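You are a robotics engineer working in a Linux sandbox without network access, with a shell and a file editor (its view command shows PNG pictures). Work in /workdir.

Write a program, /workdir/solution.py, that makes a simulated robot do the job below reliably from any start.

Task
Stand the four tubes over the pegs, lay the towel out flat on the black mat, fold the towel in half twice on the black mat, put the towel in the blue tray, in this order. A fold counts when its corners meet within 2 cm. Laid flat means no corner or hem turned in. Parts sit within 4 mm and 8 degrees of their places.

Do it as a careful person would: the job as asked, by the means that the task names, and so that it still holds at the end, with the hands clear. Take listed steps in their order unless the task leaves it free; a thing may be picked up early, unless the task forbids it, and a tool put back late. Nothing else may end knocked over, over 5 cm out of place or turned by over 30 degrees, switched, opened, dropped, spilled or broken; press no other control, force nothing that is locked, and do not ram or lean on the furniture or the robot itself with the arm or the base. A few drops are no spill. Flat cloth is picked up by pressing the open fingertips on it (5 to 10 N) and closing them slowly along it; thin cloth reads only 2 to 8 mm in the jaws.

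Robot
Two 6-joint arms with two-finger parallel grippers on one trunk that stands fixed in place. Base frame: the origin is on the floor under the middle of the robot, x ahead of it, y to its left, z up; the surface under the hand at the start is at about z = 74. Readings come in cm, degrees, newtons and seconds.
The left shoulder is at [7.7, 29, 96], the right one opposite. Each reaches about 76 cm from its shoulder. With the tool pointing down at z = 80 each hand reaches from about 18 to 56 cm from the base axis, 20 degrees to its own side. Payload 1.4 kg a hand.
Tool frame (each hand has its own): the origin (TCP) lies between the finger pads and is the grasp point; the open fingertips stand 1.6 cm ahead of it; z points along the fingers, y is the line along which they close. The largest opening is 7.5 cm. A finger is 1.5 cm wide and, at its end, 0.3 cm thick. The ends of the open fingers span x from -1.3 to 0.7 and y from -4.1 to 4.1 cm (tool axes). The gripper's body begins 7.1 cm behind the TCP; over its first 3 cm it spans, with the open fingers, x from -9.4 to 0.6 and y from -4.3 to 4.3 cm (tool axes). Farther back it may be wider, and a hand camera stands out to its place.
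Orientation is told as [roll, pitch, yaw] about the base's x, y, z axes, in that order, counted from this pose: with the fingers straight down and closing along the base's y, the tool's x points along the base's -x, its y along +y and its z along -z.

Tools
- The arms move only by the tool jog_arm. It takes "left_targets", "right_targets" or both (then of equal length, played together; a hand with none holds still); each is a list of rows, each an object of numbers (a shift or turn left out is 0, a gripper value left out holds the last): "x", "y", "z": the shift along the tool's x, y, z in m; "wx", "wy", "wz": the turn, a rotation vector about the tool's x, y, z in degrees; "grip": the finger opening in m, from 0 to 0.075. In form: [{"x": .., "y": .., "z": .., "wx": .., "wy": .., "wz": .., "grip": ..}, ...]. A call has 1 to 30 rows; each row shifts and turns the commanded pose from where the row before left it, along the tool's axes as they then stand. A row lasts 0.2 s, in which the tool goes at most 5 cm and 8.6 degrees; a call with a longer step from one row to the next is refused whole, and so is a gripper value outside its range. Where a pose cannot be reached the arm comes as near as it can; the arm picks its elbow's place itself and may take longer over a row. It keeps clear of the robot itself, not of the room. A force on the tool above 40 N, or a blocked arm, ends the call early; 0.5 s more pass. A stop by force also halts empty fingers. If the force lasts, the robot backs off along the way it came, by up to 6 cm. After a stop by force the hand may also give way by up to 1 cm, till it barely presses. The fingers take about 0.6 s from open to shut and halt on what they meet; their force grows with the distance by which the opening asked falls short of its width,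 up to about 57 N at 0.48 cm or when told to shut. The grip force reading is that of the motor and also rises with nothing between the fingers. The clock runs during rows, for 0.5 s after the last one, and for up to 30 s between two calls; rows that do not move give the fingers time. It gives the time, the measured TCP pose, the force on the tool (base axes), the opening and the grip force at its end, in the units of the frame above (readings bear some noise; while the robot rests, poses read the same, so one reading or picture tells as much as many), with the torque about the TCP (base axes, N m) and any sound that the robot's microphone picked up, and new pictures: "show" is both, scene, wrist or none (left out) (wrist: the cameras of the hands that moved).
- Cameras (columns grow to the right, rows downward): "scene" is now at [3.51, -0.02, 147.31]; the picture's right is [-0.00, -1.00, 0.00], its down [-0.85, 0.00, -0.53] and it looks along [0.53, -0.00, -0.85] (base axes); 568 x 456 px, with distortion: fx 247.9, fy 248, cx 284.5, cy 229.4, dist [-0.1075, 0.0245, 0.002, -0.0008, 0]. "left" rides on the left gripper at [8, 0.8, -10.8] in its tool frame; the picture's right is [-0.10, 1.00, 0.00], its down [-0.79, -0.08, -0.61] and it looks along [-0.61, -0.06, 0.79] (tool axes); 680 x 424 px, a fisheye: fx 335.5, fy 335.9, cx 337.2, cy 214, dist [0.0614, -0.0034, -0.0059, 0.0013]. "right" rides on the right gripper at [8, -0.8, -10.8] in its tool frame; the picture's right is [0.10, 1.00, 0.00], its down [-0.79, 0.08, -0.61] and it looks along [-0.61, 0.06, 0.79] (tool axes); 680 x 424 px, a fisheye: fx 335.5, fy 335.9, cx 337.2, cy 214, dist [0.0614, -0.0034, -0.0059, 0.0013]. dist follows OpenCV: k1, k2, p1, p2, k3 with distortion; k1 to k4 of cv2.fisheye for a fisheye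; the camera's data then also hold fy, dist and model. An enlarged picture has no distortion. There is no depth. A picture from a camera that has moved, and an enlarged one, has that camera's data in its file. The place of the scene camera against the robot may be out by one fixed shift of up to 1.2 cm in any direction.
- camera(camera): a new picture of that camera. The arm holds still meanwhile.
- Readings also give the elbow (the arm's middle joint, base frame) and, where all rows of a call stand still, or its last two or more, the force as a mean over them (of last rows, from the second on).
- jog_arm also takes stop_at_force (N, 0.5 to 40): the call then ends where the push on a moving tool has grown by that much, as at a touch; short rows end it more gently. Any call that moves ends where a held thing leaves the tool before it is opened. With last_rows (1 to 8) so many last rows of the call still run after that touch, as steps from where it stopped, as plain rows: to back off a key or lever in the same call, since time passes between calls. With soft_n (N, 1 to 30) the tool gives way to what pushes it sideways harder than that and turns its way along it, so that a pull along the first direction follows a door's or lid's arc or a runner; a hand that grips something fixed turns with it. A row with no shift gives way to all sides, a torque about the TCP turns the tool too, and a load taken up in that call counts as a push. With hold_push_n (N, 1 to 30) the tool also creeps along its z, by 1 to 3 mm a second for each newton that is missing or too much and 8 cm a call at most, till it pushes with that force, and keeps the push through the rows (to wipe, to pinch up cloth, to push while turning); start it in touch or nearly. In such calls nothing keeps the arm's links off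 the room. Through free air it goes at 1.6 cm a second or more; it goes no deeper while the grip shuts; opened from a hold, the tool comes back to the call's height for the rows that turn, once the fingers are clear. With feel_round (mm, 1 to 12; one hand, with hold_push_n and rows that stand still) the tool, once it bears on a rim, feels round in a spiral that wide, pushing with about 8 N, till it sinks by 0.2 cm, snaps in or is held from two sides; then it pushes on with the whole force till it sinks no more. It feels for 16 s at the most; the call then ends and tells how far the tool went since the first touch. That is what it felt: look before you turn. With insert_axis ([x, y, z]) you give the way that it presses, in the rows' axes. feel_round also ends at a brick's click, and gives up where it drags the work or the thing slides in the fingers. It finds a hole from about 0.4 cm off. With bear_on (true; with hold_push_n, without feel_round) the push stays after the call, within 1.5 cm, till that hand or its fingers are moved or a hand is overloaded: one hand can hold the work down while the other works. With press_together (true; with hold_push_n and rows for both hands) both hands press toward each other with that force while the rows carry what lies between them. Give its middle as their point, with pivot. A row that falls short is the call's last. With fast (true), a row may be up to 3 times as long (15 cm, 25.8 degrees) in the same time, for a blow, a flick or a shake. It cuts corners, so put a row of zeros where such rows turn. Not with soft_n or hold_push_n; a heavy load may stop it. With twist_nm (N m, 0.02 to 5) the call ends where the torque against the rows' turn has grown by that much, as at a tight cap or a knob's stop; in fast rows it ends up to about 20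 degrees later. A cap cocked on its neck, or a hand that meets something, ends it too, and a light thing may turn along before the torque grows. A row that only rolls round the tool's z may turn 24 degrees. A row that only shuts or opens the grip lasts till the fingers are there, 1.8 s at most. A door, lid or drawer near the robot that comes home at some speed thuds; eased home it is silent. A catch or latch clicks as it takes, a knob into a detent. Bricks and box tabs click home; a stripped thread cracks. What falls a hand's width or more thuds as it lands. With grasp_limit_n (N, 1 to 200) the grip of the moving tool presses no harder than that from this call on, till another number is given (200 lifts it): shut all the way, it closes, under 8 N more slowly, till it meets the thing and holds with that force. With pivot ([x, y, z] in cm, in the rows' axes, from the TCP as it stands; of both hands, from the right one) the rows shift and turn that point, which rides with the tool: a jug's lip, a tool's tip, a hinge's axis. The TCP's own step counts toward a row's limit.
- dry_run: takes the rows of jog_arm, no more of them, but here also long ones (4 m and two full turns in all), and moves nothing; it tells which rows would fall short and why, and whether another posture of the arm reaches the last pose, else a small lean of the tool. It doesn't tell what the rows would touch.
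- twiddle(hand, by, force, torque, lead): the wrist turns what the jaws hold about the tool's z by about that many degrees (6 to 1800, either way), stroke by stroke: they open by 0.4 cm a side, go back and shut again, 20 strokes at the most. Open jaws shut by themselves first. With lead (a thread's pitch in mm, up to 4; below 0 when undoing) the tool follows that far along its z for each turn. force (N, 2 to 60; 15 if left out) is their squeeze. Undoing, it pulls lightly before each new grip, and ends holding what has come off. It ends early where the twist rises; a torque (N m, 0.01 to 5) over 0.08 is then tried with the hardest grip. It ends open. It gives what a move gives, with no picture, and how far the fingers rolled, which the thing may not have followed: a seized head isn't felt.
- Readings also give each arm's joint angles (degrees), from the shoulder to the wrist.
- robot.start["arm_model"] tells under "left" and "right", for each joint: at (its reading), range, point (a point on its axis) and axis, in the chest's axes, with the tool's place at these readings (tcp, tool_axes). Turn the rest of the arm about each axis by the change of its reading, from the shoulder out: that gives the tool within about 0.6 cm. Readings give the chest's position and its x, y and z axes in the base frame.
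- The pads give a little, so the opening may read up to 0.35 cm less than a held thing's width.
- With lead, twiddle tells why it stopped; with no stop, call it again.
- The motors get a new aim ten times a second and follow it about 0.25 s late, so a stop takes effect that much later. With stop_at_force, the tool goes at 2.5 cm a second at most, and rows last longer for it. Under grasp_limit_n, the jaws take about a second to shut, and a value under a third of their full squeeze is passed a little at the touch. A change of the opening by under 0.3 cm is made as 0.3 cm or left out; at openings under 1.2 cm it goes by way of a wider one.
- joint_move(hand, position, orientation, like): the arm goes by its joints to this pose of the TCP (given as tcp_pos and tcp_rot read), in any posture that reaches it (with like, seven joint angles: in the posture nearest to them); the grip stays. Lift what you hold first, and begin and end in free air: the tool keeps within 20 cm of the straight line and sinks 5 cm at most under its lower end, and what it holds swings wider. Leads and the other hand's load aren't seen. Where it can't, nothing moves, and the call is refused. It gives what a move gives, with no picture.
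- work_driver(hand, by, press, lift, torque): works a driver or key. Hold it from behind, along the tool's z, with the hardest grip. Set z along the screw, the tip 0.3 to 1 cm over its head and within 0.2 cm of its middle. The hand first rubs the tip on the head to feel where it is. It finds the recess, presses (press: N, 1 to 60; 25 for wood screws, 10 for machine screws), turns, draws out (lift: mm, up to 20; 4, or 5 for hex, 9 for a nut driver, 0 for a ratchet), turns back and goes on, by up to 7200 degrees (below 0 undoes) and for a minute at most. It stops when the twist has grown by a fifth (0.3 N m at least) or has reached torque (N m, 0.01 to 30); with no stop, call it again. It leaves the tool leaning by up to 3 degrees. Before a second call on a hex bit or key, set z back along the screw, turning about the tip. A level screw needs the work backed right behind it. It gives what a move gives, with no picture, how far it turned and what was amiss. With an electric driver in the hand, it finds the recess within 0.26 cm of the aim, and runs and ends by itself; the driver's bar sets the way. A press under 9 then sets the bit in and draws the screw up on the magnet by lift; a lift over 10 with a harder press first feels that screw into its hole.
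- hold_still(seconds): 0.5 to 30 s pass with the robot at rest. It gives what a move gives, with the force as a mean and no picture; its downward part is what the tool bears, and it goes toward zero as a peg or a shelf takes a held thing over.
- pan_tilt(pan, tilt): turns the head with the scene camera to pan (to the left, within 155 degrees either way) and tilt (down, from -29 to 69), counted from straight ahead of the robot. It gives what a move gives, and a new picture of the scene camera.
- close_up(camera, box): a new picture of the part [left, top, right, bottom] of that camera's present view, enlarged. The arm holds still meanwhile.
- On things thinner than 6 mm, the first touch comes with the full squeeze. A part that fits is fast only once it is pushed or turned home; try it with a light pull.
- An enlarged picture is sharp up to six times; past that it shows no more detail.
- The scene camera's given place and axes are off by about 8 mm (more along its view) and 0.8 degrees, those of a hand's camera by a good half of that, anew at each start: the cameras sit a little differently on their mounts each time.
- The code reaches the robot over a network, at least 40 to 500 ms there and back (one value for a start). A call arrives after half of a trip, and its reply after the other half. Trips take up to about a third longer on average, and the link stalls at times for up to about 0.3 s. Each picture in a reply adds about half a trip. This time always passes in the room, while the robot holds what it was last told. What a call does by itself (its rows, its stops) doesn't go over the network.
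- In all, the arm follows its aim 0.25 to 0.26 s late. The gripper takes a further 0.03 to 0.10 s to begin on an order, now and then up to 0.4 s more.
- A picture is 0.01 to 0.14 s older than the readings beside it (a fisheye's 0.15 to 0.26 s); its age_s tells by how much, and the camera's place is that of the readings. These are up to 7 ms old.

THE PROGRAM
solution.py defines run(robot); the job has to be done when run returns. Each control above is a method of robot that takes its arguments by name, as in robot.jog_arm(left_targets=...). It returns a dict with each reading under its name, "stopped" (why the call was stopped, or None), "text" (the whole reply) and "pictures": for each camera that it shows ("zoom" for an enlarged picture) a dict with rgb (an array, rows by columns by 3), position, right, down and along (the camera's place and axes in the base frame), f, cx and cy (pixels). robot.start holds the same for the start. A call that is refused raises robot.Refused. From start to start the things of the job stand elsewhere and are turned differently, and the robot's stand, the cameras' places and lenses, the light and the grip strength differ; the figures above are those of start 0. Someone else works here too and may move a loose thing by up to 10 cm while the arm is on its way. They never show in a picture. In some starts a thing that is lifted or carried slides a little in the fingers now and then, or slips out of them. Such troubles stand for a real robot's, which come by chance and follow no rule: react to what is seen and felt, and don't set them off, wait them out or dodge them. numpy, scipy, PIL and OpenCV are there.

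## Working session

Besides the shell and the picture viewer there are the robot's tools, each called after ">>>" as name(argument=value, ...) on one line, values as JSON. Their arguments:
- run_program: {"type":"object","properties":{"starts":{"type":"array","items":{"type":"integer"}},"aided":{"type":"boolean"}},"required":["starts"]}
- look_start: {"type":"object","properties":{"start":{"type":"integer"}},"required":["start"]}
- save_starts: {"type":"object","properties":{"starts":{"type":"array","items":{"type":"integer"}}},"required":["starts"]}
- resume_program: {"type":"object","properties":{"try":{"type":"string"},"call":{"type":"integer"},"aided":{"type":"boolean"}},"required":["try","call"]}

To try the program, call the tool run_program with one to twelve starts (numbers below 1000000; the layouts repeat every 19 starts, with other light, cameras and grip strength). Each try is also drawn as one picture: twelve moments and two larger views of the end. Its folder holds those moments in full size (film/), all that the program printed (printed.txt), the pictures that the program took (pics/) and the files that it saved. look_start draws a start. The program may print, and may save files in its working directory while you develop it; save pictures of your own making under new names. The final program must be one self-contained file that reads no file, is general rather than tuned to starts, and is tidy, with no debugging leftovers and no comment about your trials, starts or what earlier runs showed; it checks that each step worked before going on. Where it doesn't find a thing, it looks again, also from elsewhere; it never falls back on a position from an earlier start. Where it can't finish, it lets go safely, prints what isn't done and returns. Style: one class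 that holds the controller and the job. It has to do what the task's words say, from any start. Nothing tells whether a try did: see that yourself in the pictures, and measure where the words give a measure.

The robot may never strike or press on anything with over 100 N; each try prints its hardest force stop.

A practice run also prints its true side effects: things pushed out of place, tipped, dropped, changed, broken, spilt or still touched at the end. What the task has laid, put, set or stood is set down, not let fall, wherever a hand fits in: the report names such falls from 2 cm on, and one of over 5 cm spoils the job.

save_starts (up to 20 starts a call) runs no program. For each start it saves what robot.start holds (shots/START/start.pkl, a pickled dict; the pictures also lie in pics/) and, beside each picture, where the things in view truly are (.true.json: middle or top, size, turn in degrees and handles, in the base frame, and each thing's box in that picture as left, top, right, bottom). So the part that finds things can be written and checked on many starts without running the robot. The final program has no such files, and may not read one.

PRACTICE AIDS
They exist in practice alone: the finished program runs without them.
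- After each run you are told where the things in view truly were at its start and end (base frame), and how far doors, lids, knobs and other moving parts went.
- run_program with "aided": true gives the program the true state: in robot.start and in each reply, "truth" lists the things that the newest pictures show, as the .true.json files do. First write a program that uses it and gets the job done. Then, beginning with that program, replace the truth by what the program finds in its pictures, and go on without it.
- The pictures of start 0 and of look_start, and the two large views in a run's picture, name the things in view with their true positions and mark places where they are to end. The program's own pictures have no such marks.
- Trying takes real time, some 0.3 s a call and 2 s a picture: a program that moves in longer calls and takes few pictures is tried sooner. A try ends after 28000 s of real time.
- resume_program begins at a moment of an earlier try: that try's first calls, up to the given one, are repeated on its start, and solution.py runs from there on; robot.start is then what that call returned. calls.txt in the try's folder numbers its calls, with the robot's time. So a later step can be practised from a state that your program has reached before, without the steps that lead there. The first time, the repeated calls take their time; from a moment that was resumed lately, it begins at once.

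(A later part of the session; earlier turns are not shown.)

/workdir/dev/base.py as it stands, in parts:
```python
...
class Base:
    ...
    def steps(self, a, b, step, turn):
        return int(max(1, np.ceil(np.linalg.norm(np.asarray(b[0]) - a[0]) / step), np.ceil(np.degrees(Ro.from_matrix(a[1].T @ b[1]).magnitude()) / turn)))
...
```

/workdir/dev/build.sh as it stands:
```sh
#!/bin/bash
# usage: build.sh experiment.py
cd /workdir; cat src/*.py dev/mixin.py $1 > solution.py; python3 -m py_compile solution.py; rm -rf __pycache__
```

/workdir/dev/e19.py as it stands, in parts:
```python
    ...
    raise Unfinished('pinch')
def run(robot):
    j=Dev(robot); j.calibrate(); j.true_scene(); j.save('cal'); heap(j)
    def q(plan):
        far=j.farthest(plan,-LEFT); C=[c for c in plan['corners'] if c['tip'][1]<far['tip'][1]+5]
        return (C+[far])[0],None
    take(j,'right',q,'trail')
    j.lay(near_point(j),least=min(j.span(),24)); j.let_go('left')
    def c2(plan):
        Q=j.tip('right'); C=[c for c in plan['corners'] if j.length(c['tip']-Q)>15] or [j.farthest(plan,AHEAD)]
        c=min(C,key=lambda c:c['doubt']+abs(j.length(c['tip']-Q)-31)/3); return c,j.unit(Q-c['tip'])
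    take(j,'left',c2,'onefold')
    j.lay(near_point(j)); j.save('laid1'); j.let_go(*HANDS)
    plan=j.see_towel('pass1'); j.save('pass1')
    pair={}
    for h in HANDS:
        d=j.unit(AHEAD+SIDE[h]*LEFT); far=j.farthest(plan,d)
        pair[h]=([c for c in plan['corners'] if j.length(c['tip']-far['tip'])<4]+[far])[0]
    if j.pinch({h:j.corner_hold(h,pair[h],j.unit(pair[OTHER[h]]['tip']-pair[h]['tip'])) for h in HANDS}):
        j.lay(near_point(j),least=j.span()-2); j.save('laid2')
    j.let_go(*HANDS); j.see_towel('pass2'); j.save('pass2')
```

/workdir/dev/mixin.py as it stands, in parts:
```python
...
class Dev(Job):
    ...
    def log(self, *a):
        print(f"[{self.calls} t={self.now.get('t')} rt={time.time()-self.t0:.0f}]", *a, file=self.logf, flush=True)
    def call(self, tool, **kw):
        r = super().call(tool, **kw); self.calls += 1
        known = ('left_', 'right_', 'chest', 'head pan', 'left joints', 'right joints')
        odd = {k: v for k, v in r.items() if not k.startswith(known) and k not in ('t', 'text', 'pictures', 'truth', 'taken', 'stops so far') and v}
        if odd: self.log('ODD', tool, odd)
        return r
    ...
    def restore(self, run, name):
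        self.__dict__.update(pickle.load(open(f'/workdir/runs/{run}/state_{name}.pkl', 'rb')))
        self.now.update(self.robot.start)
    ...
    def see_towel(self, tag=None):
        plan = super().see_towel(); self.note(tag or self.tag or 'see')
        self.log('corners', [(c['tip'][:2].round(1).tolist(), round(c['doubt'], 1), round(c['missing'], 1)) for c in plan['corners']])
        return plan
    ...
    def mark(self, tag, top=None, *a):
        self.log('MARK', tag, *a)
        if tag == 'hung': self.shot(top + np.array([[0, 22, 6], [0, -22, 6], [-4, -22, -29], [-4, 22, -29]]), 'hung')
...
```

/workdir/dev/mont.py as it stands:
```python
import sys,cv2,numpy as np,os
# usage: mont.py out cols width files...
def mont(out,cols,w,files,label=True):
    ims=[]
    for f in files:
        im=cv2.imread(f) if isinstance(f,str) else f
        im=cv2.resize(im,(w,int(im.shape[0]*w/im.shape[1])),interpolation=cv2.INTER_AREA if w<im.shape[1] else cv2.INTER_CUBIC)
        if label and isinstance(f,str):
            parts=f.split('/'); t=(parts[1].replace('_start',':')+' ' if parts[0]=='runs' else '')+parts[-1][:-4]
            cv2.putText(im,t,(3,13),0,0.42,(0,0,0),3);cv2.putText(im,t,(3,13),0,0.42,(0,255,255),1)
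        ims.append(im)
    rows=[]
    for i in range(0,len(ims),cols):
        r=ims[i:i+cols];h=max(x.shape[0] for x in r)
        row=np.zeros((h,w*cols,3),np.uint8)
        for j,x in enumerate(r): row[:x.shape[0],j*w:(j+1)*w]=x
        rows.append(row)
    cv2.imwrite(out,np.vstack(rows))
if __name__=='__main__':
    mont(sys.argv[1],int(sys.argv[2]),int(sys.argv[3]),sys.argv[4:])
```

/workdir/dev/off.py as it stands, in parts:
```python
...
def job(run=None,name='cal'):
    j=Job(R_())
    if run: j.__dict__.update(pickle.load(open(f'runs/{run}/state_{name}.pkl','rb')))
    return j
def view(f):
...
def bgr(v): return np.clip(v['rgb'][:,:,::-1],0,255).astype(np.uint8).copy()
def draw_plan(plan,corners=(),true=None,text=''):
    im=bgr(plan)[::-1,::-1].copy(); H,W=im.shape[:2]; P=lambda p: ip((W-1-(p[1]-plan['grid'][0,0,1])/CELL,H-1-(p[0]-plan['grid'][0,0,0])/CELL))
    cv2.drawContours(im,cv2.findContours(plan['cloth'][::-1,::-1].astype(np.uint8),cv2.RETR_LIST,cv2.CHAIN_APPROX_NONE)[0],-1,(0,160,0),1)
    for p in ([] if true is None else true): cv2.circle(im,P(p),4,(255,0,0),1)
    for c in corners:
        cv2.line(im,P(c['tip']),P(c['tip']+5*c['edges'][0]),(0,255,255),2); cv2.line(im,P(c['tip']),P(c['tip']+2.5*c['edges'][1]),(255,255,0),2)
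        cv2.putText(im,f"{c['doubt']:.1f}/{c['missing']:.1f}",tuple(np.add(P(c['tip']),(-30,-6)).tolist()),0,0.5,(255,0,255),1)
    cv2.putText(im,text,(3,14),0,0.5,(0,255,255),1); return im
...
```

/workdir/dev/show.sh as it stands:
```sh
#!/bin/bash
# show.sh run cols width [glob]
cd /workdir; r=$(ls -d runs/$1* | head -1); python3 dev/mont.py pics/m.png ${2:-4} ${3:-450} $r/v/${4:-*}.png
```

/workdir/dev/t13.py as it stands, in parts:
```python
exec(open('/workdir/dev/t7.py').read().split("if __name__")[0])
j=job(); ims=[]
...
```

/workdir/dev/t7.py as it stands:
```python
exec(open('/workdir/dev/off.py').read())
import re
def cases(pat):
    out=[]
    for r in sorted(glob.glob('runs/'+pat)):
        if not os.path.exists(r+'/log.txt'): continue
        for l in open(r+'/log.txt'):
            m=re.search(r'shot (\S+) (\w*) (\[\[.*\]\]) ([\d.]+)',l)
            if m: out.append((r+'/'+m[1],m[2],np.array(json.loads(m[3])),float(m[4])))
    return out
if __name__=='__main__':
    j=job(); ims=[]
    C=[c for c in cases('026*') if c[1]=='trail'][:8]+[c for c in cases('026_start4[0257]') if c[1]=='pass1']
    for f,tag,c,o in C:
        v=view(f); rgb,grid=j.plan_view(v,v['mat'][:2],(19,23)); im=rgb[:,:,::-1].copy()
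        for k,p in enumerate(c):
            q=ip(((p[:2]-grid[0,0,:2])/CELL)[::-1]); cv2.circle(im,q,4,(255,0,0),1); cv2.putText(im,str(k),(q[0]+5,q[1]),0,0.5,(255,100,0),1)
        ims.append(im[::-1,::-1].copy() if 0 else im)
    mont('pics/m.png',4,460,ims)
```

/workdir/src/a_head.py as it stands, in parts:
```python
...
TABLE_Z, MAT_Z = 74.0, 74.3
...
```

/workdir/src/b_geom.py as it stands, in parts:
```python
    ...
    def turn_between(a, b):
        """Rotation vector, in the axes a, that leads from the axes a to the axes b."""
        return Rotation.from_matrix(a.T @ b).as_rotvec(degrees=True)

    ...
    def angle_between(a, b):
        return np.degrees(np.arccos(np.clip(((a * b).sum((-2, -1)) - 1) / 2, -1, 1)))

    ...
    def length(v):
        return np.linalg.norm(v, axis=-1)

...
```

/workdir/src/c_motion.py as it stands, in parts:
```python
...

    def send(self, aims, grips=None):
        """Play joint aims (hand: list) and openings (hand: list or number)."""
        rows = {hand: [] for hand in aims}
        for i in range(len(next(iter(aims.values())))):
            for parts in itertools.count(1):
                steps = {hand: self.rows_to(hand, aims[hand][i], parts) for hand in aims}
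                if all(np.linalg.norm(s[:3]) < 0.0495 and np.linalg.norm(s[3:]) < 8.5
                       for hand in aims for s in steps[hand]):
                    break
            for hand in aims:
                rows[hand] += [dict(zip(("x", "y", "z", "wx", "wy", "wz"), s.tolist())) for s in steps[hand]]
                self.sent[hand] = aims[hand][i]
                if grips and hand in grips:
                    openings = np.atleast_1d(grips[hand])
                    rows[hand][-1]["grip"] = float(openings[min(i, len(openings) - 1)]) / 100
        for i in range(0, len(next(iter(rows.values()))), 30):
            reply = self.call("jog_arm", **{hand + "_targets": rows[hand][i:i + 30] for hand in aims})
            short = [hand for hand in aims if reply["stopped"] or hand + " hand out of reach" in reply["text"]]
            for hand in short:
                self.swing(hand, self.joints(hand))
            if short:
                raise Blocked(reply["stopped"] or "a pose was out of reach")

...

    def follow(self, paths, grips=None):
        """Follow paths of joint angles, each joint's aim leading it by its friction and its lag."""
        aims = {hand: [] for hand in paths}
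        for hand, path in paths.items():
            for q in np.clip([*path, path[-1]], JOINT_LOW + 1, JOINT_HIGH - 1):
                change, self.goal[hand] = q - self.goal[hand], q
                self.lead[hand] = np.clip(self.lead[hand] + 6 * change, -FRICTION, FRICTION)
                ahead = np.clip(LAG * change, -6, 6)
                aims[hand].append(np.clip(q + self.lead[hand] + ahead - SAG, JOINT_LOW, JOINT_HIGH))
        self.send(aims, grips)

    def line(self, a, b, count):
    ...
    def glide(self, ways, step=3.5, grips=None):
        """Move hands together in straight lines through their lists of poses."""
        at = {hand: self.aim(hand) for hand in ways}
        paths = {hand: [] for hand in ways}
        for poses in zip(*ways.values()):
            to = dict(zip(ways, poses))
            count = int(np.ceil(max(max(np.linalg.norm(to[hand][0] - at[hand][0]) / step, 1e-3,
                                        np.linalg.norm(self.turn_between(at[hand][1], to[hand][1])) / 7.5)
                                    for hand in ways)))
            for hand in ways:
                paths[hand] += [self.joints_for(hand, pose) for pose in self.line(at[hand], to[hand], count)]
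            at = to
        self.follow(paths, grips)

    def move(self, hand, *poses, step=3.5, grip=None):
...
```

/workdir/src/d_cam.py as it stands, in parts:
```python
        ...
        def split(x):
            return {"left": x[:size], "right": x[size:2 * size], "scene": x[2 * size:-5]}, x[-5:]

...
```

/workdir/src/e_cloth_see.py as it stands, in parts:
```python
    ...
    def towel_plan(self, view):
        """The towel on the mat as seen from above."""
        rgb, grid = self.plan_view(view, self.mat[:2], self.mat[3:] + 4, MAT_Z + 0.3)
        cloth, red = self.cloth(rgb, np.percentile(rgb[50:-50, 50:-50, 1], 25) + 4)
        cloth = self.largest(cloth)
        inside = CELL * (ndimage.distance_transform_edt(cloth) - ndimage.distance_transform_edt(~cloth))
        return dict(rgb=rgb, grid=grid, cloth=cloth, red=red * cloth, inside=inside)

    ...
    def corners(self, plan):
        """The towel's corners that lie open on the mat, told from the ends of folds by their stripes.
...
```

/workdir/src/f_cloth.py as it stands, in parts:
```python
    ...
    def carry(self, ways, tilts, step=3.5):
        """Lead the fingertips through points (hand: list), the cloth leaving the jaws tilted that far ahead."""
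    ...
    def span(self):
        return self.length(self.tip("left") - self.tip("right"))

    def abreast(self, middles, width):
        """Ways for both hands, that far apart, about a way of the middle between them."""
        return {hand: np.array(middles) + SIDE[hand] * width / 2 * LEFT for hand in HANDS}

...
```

```bash
cd /workdir; cat > dev/plans.py <<'EOF'
exec(open('/workdir/dev/t7.py').read().split("if __name__")[0])
# plans.py pattern tags cols width
j=job(); ims=[]; tags=sys.argv[2].split(',')
for r in sorted(glob.glob('runs/'+sys.argv[1])):
    C=cases(r[5:])
    for t in tags:
        k=-1
        if ':' in t: t,k=t.split(':'); k=int(k)
        c=[c for c in C if c[1]==t]
        if not c or k>=len(c): ims.append(np.zeros((44,50,3),np.uint8)); continue
        f,tag,c,o=c[k]; v=view(f); j.mat=v['mat']; text=f'{r[5:8]}:{r[14:]} {tag} {o}'
        if tag.startswith(('hung','hang','raw')):
            im=bgr(v); im=cv2.copyMakeBorder(im,0,max(0,int(im.shape[1]*.88)-im.shape[0]),0,max(0,int(im.shape[0]/.88)-im.shape[1]),0); cv2.putText(im,text,(3,16),0,0.6,(0,255,255),1); ims.append(im)
        else:
            plan=j.towel_plan(v); ims.append(draw_plan(plan,j.corners(plan),c if c.size else None,text))
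mont('pics/m.png',int(sys.argv[3]),int(sys.argv[4]),ims)
EOF
grep -h -E "DIST|MARK|ODD" runs/034*/log.txt | cut -c1-150 | head -60; python3 dev/plans.py '034_start5[2-6]' trail,onefold,hung:1,pass1,hung:2,pass2 6 320
```

```text
[65 t=103.7 rt=117] DIST [22.75 10.56 17.55 27.77]
[80 t=134.8 rt=208] MARK hung 20.510934372103378
[113 t=193.4 rt=348] MARK hung 32.940164509035455
[131 t=226.7 rt=419] MARK hung 34.00258799870795
[66 t=95.1 rt=110] DIST [24.17  8.83 21.61 29.67]
[93 t=139.3 rt=238] MARK hung 28.739891777077148
[109 t=169.4 rt=326] ODD jog_arm {'stopped': 'stopped in row 18 (left hand): the held thing left the tool; the commanded pose is now the measured one'
[64 t=106.1 rt=115] DIST [24.16  9.83 21.92 30.04]
[78 t=132.6 rt=203] MARK hung 25.239065405040673
[72 t=113.7 rt=144] DIST [23.56 10.34 21.6  28.69]
[86 t=139.4 rt=208] MARK hung 25.83960112259923
[53 t=69.1 rt=68] ODD jog_arm {'right hand out of reach, approached as far as the arm can': "row 15 (row 15: the arm would meet the robot's body; shor
[65 t=93.5 rt=112] DIST [22.84 10.79 21.9  28.88]
[78 t=119.6 rt=191] MARK hung 22.329070765526634
[96 t=151.6 rt=271] MARK hung 23.79116120421055
[114 t=185.5 rt=339] MARK hung 24.004253420572027
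[68 t=106.4 rt=120] DIST [24.12  9.55 21.61 30.27]
[82 t=132.4 rt=206] MARK hung 26.254803893788814
[101 t=168.3 rt=300] MARK hung 23.65620998444851
[121 t=205.1 rt=402] ODD jog_arm {'stopped': 'stopped in row 1 (right hand): the held thing left the tool; the commanded pose is now the measured one'
[65 t=110.6 rt=120] DIST [22.89  9.82 22.31 29.22]
[79 t=136.9 rt=201] MARK hung 26.470272729142785
[96 t=173.4 rt=303] MARK hung 22.565932622978803
[67 t=119.2 rt=132] DIST [23.89 11.08 22.92 30.15]
[79 t=147.1 rt=222] MARK hung 18.788781914970894
[68 t=96.2 rt=115] DIST [22.7  10.16 21.98 28.93]
[96 t=143.3 rt=250] MARK hung 26.46824751367882
[110 t=167.7 rt=318] ODD jog_arm {'stopped': 'stopped in row 5 (left hand): the held thing left the tool; the commanded pose is now the measured one',
```

View /workdir/pics/m.png

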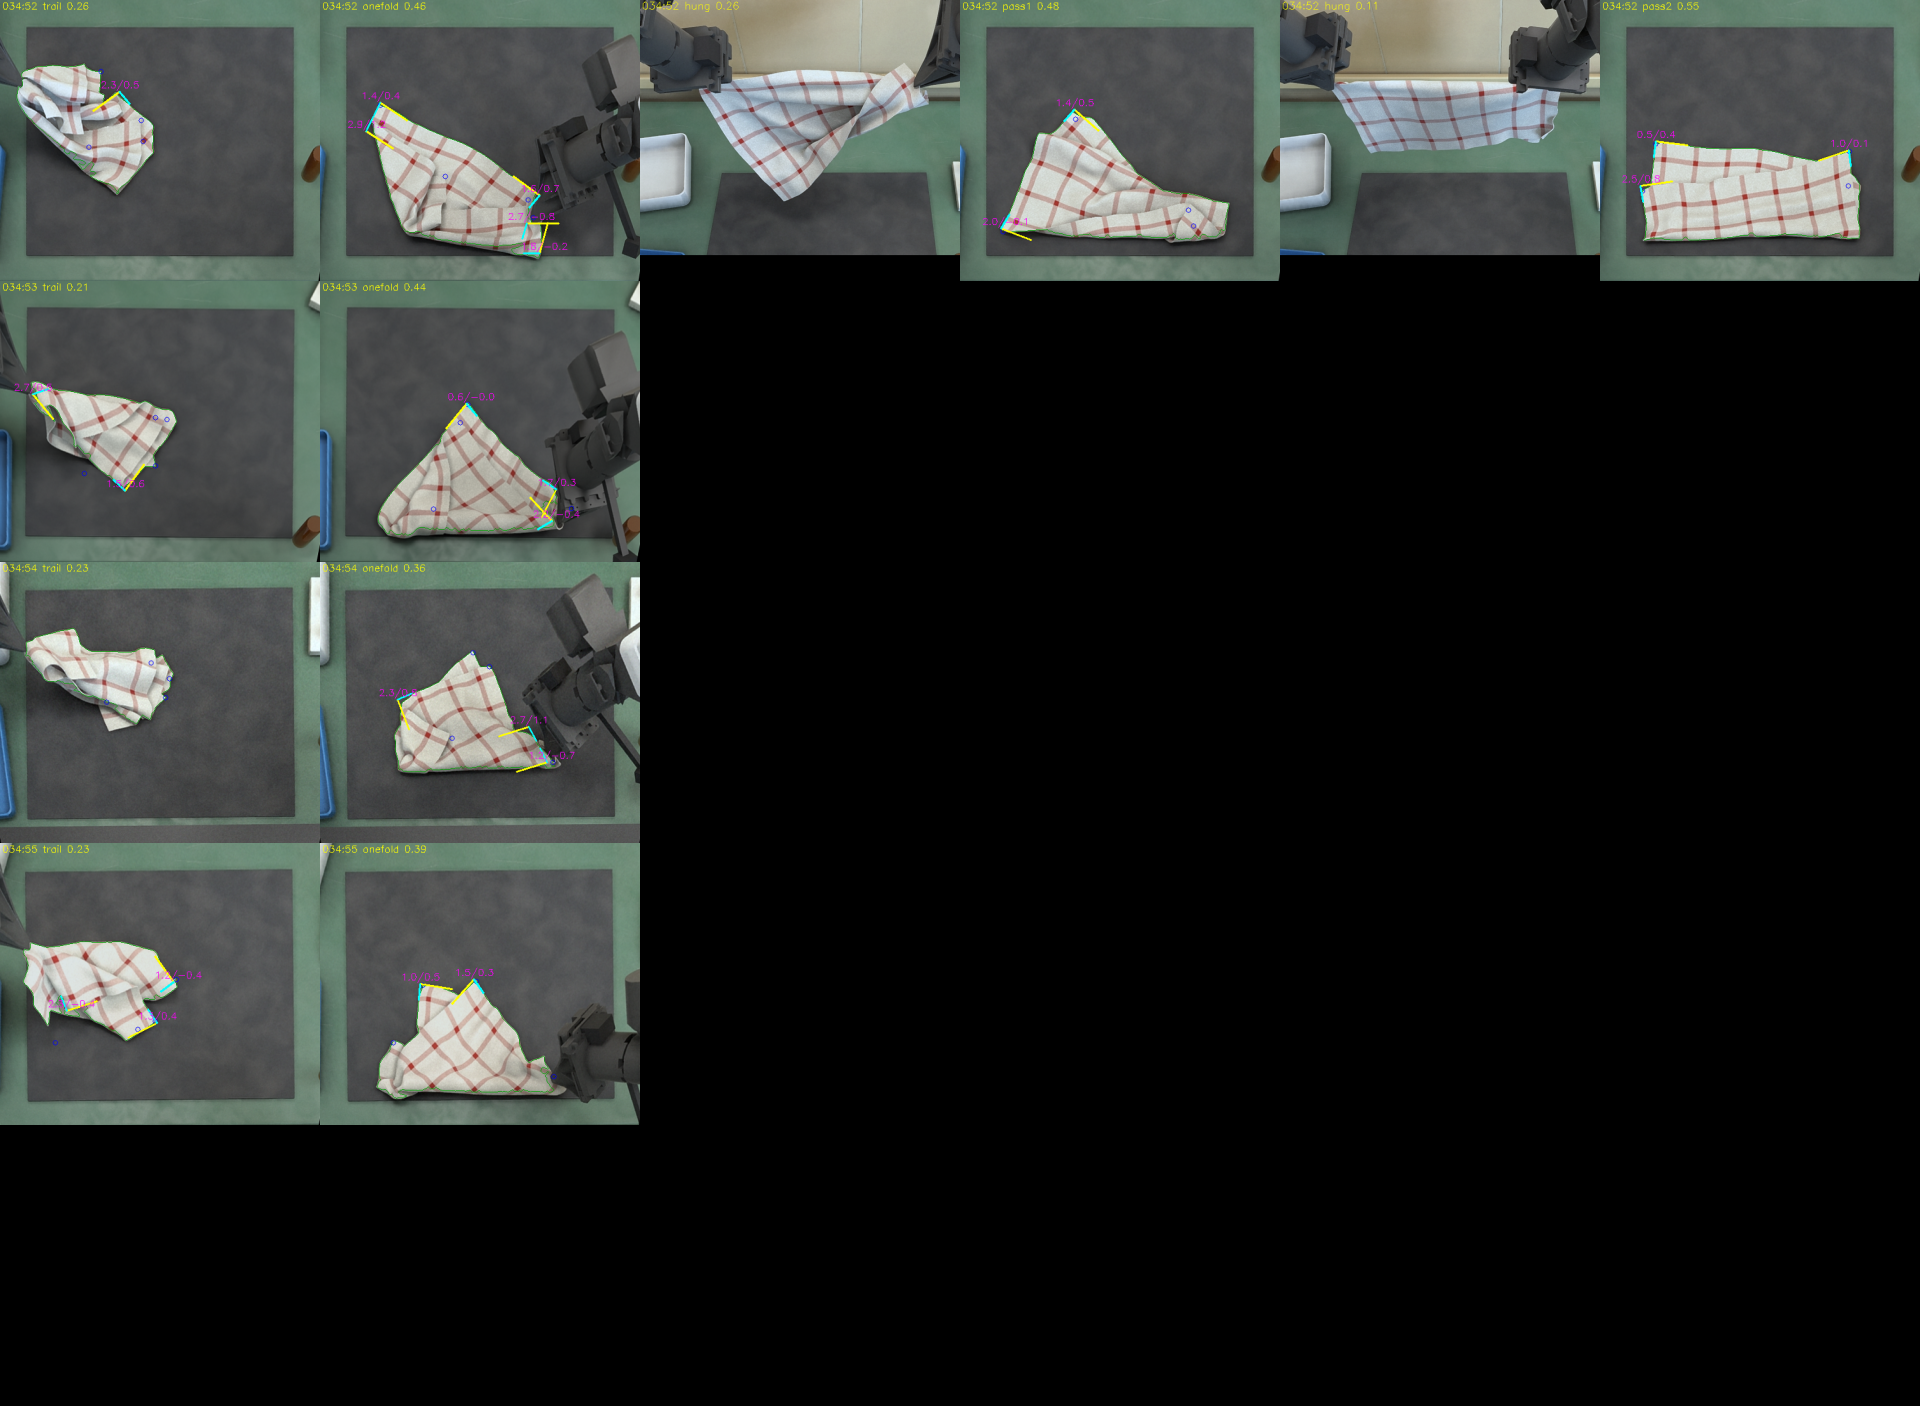

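```bash
cd /workdir; for r in runs/034*; do echo $r; grep -h -E "PINCH" $r/log.txt | sed -E 's/t=[0-9.]+ rt=[0-9]+//; s/err \[[^]]*\] //; s/ +/ /g; s/F \[[^]]*\] //' | cut -c1-170; done; grep ODD runs/034_start56/log.txt | cut -c1-500; python3 dev/plans.py '034_start[56][7891]' hang,trail,hung:0,onefold,hung:1,pass1 6 320
```

```text
runs/034_start52
[76 ] PINCH True room 4.9 at [41. 5.82 74.3 ] right tip [41.61 6.91 76.95] z [ 0.17 -0.06 -0.98] x [-0.92 0.34 -0.18] w 0.25 g 9.6
[93 ] PINCH False room 5.5 at [48.09 18.88 74.3 ] left tip [47.8 19.47 76.3 ] z [-0.1 -0.14 -0.99] x [ 0.52 0.84 -0.17] w 0.0 g 38.8
[104 ] PINCH True room 6.0 at [47.78 18.99 74.3 ] left tip [47.35 18.97 76.13] z [-0.1 -0.15 -0.98] x [ 0.49 0.85 -0.18] w 0.14 g 51.0
[126 ] PINCH True room 8.8 at [43.32 15.96 74.3 ] left tip [41.96 16.14 76.54] z [-0.01 -0.17 -0.99] x [ 0.03 0.99 -0.17] w 0.17 g 50.8
[126 ] PINCH True room 2.0 at [ 32.64 -11.92 74.3 ] right tip [ 31.79 -12.12 76.51] z [ 0.03 0.17 -0.99] x [-0.19 -0.97 -0.17] w 0.22 g 50.8
runs/034_start53
[76 ] PINCH False room 7.8 at [49.48 -3.81 74.3 ] right tip [48.89 -3.71 75.63] z [ 0.14 0.03 -0.99] x [-0.97 -0.17 -0.15] w 0.0 g 39.1
[87 ] PINCH True room 8.4 at [47.96 -3.5 74.3 ] right tip [47.47 -3.3 75.99] z [ 0.15 0.01 -0.99] x [-0.99 -0.06 -0.15] w 0.16 g 53.5
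[108 ] PINCH True room 5.1 at [50.07 0.49 74.3 ] left tip [49.09 0.88 76.12] z [ 0.01 -0.34 -0.94] x [-0.02 0.94 -0.34] w 0.09 g 53.1
runs/034_start54
[73 ] PINCH True room 8.8 at [42.32 2.98 74.3 ] right tip [42.53 4.07 76.76] z [ 0.16 0.03 -0.99] x [-0.98 -0.06 -0.16] w 0.29 g 49.7
[90 ] PINCH False room 8.1 at [38.61 16.29 74.3 ] left tip [37.21 15.95 76.24] z [ 0.05 -0.17 -0.98] x [-0.34 0.93 -0.18] w 0.0 g 33.5
[100 ] PINCH False room 8.3 at [38.51 16.4 74.3 ] left tip [36.97 16.18 76.17] z [ 0.06 -0.16 -0.99] x [-0.41 0.9 -0.17] w 0.0 g 38.3
[110 ] PINCH False room 8.2 at [38.48 16.34 74.3 ] left tip [37.08 16.08 76.29] z [ 0.06 -0.16 -0.99] x [-0.38 0.91 -0.17] w 0.0 g 38.6
runs/034_start55
[81 ] PINCH True room 5.5 at [48.45 -2.45 74.3 ] right tip [48.03 -1.84 75.72] z [ 0.15 -0.02 -0.99] x [-0.98 0.16 -0.15] w 0.2 g 58.6
[99 ] PINCH False room 8.8 at [48.08 7.28 74.3 ] left tip [46.97 7.44 75.45] z [-0.04 -0.16 -0.99] x [ 0.15 0.97 -0.17] w 0.0 g 45.4
[110 ] PINCH False room 8.8 at [47.49 7.32 74.3 ] left tip [46.74 7.32 75.32] z [-0.03 -0.16 -0.99] x [ 0.1 0.98 -0.17] w 0.0 g 45.6
[121 ] PINCH False room 8.8 at [47.59 7.34 74.3 ] left tip [46.8 7.42 75.66] z [-0.03 -0.17 -0.99] x [ 0.12 0.98 -0.17] w 0.0 g 45.1
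runs/034_start56
runs/034_start57
[74 ] PINCH True room 4.7 at [38.23 0.87 74.3 ] right tip [39.11 1.52 76.19] z [-0.09 0.14 -0.99] x [ 0.54 -0.83 -0.16] w 0.12 g 56.9
[92 ] PINCH True room 2.0 at [53.18 -3.84 74.3 ] left tip [51.65 -3.53 75.68] z [ 0.08 -0.63 -0.77] x [-0.12 0.76 -0.64] w 0.14 g 57.0
[109 ] PINCH True room 4.4 at [55.78 12.52 74.3 ] left tip [54.42 12.56 75.88] z [-0.01 -0.34 -0.94] x [ 0.01 0.94 -0.34] w 0.2 g 57.2
[109 ] PINCH True room 6.3 at [51.42 -8.25 74.3 ] right tip [50.14 -8.23 75.74] z [ 0.03 0.17 -0.99] x [-0.21 -0.96 -0.17] w 0.21 g 57.1
runs/034_start58
[77 ] PINCH True room 8.6 at [47.36 -8.21 74.3 ] right tip [47.03 -7.22 76.25] z [ 0.16 -0.01 -0.99] x [-0.98 0.08 -0.16] w 0.24 g 55.2
[97 ] PINCH True room 2.7 at [44.6 -4.91 74.3 ] left tip [43.24 -4.1 75.96] z [-0.24 -0.25 -0.94] x [ 0.63 0.69 -0.34] w 0.21 g 55.0
[116 ] PINCH True room 6.5 at [51.65 -3.01 74.3 ] left tip [50.03 -3.17 75.7 ] z [ 0.14 -0.3 -0.94] x [-0.39 0.86 -0.33] w 0.09 g 55.2
[116 ] PINCH True room 2.0 at [ 47.8 -24. 74.3] right tip [ 46.41 -23.79 76.15] z [ 0.04 0.16 -0.99] x [-0.27 -0.95 -0.17] w 0.15 g 55.2
runs/034_start59
[75 ] PINCH True room 6.8 at [51.81 -5.64 74.3 ] right tip [51.95 -4.55 76.44] z [ 0.33 0.04 -0.94] x [-0.94 -0.1 -0.33] w 0.27 g 50.8
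[92 ] PINCH True room 2.7 at [47.41 -1.08 74.3 ] left tip [46.18 -0.68 75.92] z [-0.1 -0.15 -0.98] x [ 0.51 0.84 -0.18] w 0.11 g 51.0
[111 ] PINCH False room 2.6 at [54.27 4.49 74.3 ] left tip [52.34 4.79 76.06] z [ 0.02 -0.34 -0.94] x [-0.07 0.94 -0.34] w 0.21 g 50.9
[111 ] PINCH False room 5.0 at [ 55.28 -13.75 74.3 ] right tip [ 54.2 -13.79 75.82] z [ 0.05 0.34 -0.94] x [-0.17 -0.93 -0.34] w 0.0 g 39.6
runs/034_start60
[77 ] PINCH True room 3.5 at [36.99 1.1 74.3 ] right tip [37.51 0.92 75.94] z [-0.03 0.15 -0.99] x [ 0.25 -0.95 -0.15] w 0.23 g 54.0
[92 ] PINCH False room 2.3 at [48.34 5.78 74.3 ] left tip [47.78 6.5 75.94] z [-0.14 -0.1 -0.99] x [ 0.72 0.67 -0.17] w 0.0 g 41.8
[103 ] PINCH False room 3.4 at [48.93 7.26 74.3 ] left tip [48.14 8.07 76.31] z [-0.09 -0.14 -0.99] x [ 0.52 0.84 -0.16] w 0.0 g 41.7
[115 ] PINCH False room 3.1 at [48.65 6.86 74.3 ] left tip [47.98 7.79 76.13] z [-0.11 -0.12 -0.99] x [ 0.61 0.77 -0.16] w 0.0 g 41.8
runs/034_start61
[77 ] PINCH False room 5.8 at [40.8 -1.7 74.3] right tip [41.27 -0.94 76.42] z [-0.11 0.13 -0.99] x [ 0.62 -0.76 -0.17] w 0.0 g 40.2
[90 ] PINCH True room 5.4 at [49.04 -1.69 74.3 ] right tip [48.78 -0.89 76.32] z [ 0.16 0.05 -0.99] x [-0.97 -0.17 -0.16] w 0.2 g 51.6
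[109 ] PINCH True room 5.2 at [44.77 1.72 74.3 ] left tip [43.7 2.6 76.03] z [-0.11 -0.13 -0.99] x [ 0.57 0.81 -0.17] w 0.13 g 52.1
[53 t=69.1 rt=68] ODD jog_arm {'right hand out of reach, approached as far as the arm can': "row 15 (row 15: the arm would meet the robot's body; short by 0.5 cm and 2.0 degrees)"}
```

View /workdir/pics/m.png

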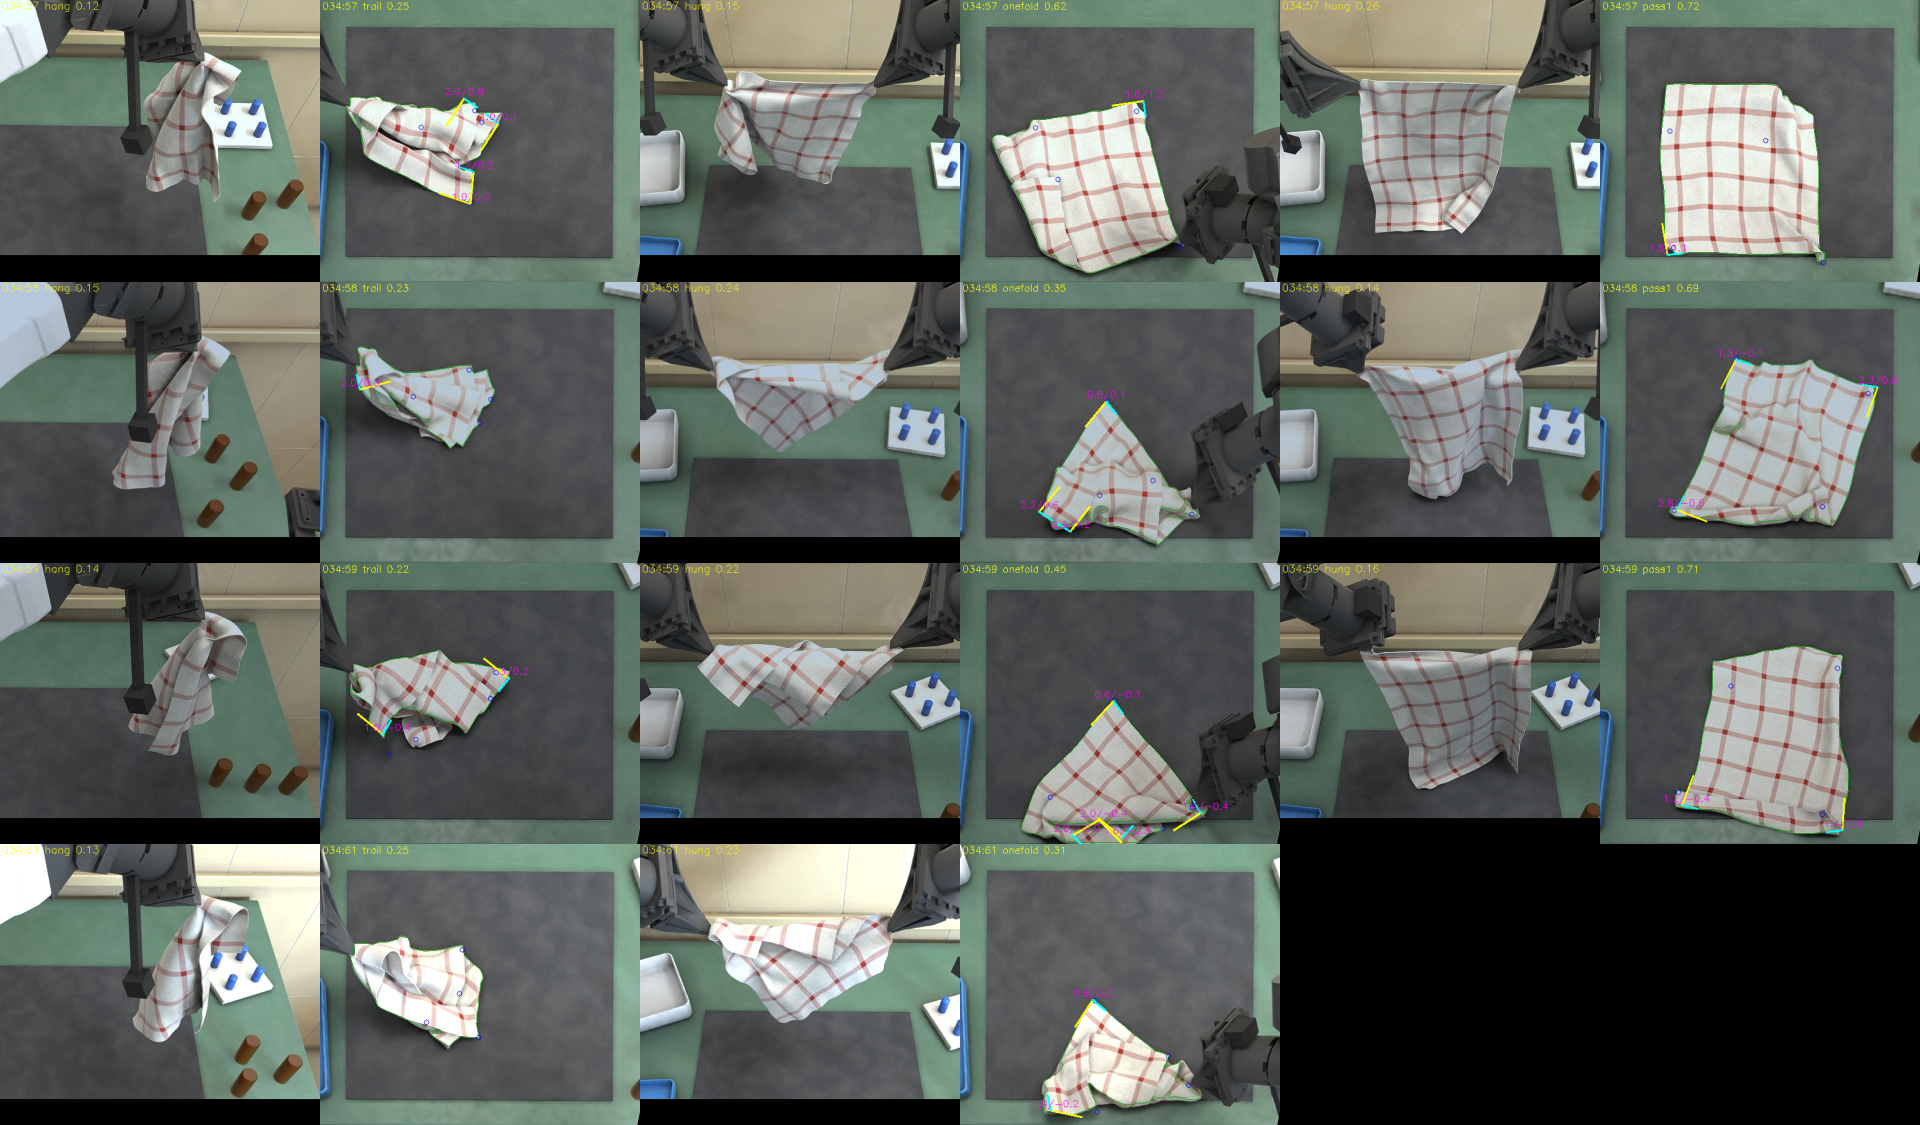

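```bash
cd /workdir; python3 - <<'EOF'
s=open('src/c_motion.py').read()
s=s.replace("def send(self, aims, grips=None):","def send(self, aims, grips=None, fast=False):")
s=s.replace('''                if all(np.linalg.norm(s[:3]) < 0.0495 and np.linalg.norm(s[3:]) < 8.5
                       for hand in aims for s in steps[hand]):''','''                if all(max(self.length(s[:3]) / 0.0495, self.length(s[3:]) / 8.5) < (3 if fast else 1)
                       for hand in aims for s in steps[hand]):''')
s=s.replace('''self.call("jog_arm", **{hand''','''self.call("jog_arm", fast=fast, **{hand''')
s=s.replace("def follow(self, paths, grips=None):","def follow(self, paths, grips=None, fast=False):").replace("        self.send(aims, grips)\n","        self.send(aims, grips, fast)\n")
s=s.replace('''            count = int(np.ceil(max(max(np.linalg.norm(to[hand][0] - at[hand][0]) / step, 1e-3,
                                        np.linalg.norm(self.turn_between(at[hand][1], to[hand][1])) / 7.5)
                                    for hand in ways)))''','''            count = 1 + int(max(max(self.length(to[hand][0] - at[hand][0]) / step,
                                    self.angle_between(at[hand][1], to[hand][1]) / max(7.5, 1.7 * step)) for hand in ways))''')
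s=s.replace("        self.follow(paths, grips)\n","        self.follow(paths, grips, fast=step > 5)\n")
open('src/c_motion.py','w').write(s)
s=open('dev/mixin.py').read()
s+='''def run(robot):
    j = Dev(robot)
    try: main(j)
    except Exception as e:
        import traceback; j.log('CRASH', traceback.format_exc()); print('CRASH', repr(e)[:80])
'''
open('dev/mixin.py','w').write(s)
EOF
grep SAVED runs/034_start57/log.txt runs/034_start59/log.txt | cut -c1-80
cat > dev/e20.py <<'EOF'
def main(j):
    j.restore('034_start57','laid1'); w=j.span(); y=j.mat[1]+1.5; L=32
    P=lambda *xz: j.abreast([[x,y,MAT_Z+z] for x,z in xz],w)
    def up(x):
        j.carry(P((40,22),(x,L+4)),20); j.call('hold_still',seconds=1); j.mark('hung',np.array([x,y,MAT_Z+L]))
    up(62); j.carry(P((58,L-1),(42,14),(31,4),(27,2)),30,step=2.5); j.see_towel('slow')
    up(62); j.carry(P((58,L+1),(48,24),(37,12),(27,3)),30,step=14); j.see_towel('fast')
    up(45); j.carry(P((54,L+3),(64,L+2),(54,L-2),(43,20),(33,9),(27,3)),30,step=14); j.see_towel('swing')
    up(30); j.carry(P((34,L-1),(50,14),(60,4),(63,2)),-10,step=2.5); j.see_towel('away')
    up(30); j.carry(P((34,L+1),(44,24),(55,12),(63,3)),-10,step=14); j.see_towel('fastaway')
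    up(62); j.carry(P((58,L-1),(42,14),(31,4),(27,2)),30,step=2.5); j.see_towel('slow2')
EOF
bash dev/build.sh dev/e20.py
```

```text
runs/034_start57/log.txt:[57 t=75.5 rt=80] SAVED cal
runs/034_start57/log.txt:[65 t=93.5 rt=112] SAVED hang
runs/034_start57/log.txt:[67 t=97.3 rt=134] SAVED trail
runs/034_start57/log.txt:[84 t=130.9 rt=224] SAVED onefold
runs/034_start57/log.txt:[98 t=157.4 rt=286] SAVED laid1
runs/034_start57/log.txt:[102 t=165.3 rt=295] SAVED pass1
runs/034_start57/log.txt:[116 t=191.0 rt=354] SAVED laid2
runs/034_start57/log.txt:[120 t=197.9 rt=363] SAVED pass2
runs/034_start59/log.txt:[57 t=91.0 rt=87] SAVED cal
runs/034_start59/log.txt:[65 t=110.6 rt=120] SAVED hang
runs/034_start59/log.txt:[67 t=115.0 rt=129] SAVED trail
runs/034_start59/log.txt:[85 t=150.1 rt=237] SAVED onefold
runs/034_start59/log.txt:[98 t=180.1 rt=324] SAVED laid1
runs/034_start59/log.txt:[102 t=187.9 rt=337] SAVED pass1
runs/034_start59/log.txt:[115 t=211.5 rt=378] SAVED pass2
```

>>> resume_program(try="034_start57", call=98, aided=true)

```text
start 57: the program ran to its end; ended at 221 s after 30 calls; force stops 0; side effects: gc cloth is still touched; picture: runs/035_start57/film.png
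truly, at the start (base frame, cm): peg drainer middle [66.3, -32.8, 76.5], turned 90.0 degrees; rinsed tube middle [45.4, -31.3, 77.3], turned -108.0 degrees; rinsed tube middle [31.6, -30.6, 77.3], turned 51.0 degrees; rinsed tube middle [37.0, -29.9, 77.3], turned -127.0 degrees; rinsed tube middle [47.9, -38.4, 77.3], turned 74.0 degrees; towel middle [62.6, 33.7, 75.9], its own corners [[57.6, 38.6, 77.2], [58.4, 24.4, 74.5], [71.7, 26.0, 74.5], [68.9, 42.9, 74.8]], 31% lying open; black mat top [48.0, -1.5, 74.3], turned -90.0 degrees; tray top [38.8, 33.5, 74.4], turned -94.0 degrees; blue tray middle [38.8, 33.5, 75.1], turned -94.0 degrees
truly, at the end (base frame, cm): peg drainer middle [66.3, -32.8, 76.5], turned 90.0 degrees; rinsed tube middle [45.4, -31.3, 77.3], turned -108.0 degrees; rinsed tube middle [31.6, -30.6, 77.3], turned 51.0 degrees; rinsed tube middle [37.0, -29.9, 77.3], turned -127.0 degrees; rinsed tube middle [47.9, -38.4, 77.3], turned 74.0 degrees; towel middle [42.4, 1.3, 74.5], its own corners [[27.1, -11.7, 76.6], [58.1, -12.0, 74.4], [59.1, 14.0, 74.8], [27.0, 11.4, 76.0]], 95% lying open; black mat top [48.0, -1.5, 74.3], turned -90.0 degrees; tray top [38.8, 33.5, 74.4], turned -94.0 degrees; blue tray middle [38.8, 33.5, 75.1], turned -94.0 degrees; low tub middle [62.8, 33.6, 76.0], turned -83.0 degrees
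```

```bash
cd /workdir; grep -E "ODD|CRASH" runs/035*/log.txt | cut -c1-250; bash dev/show.sh 035 6 320
```

```text
(no output)
```

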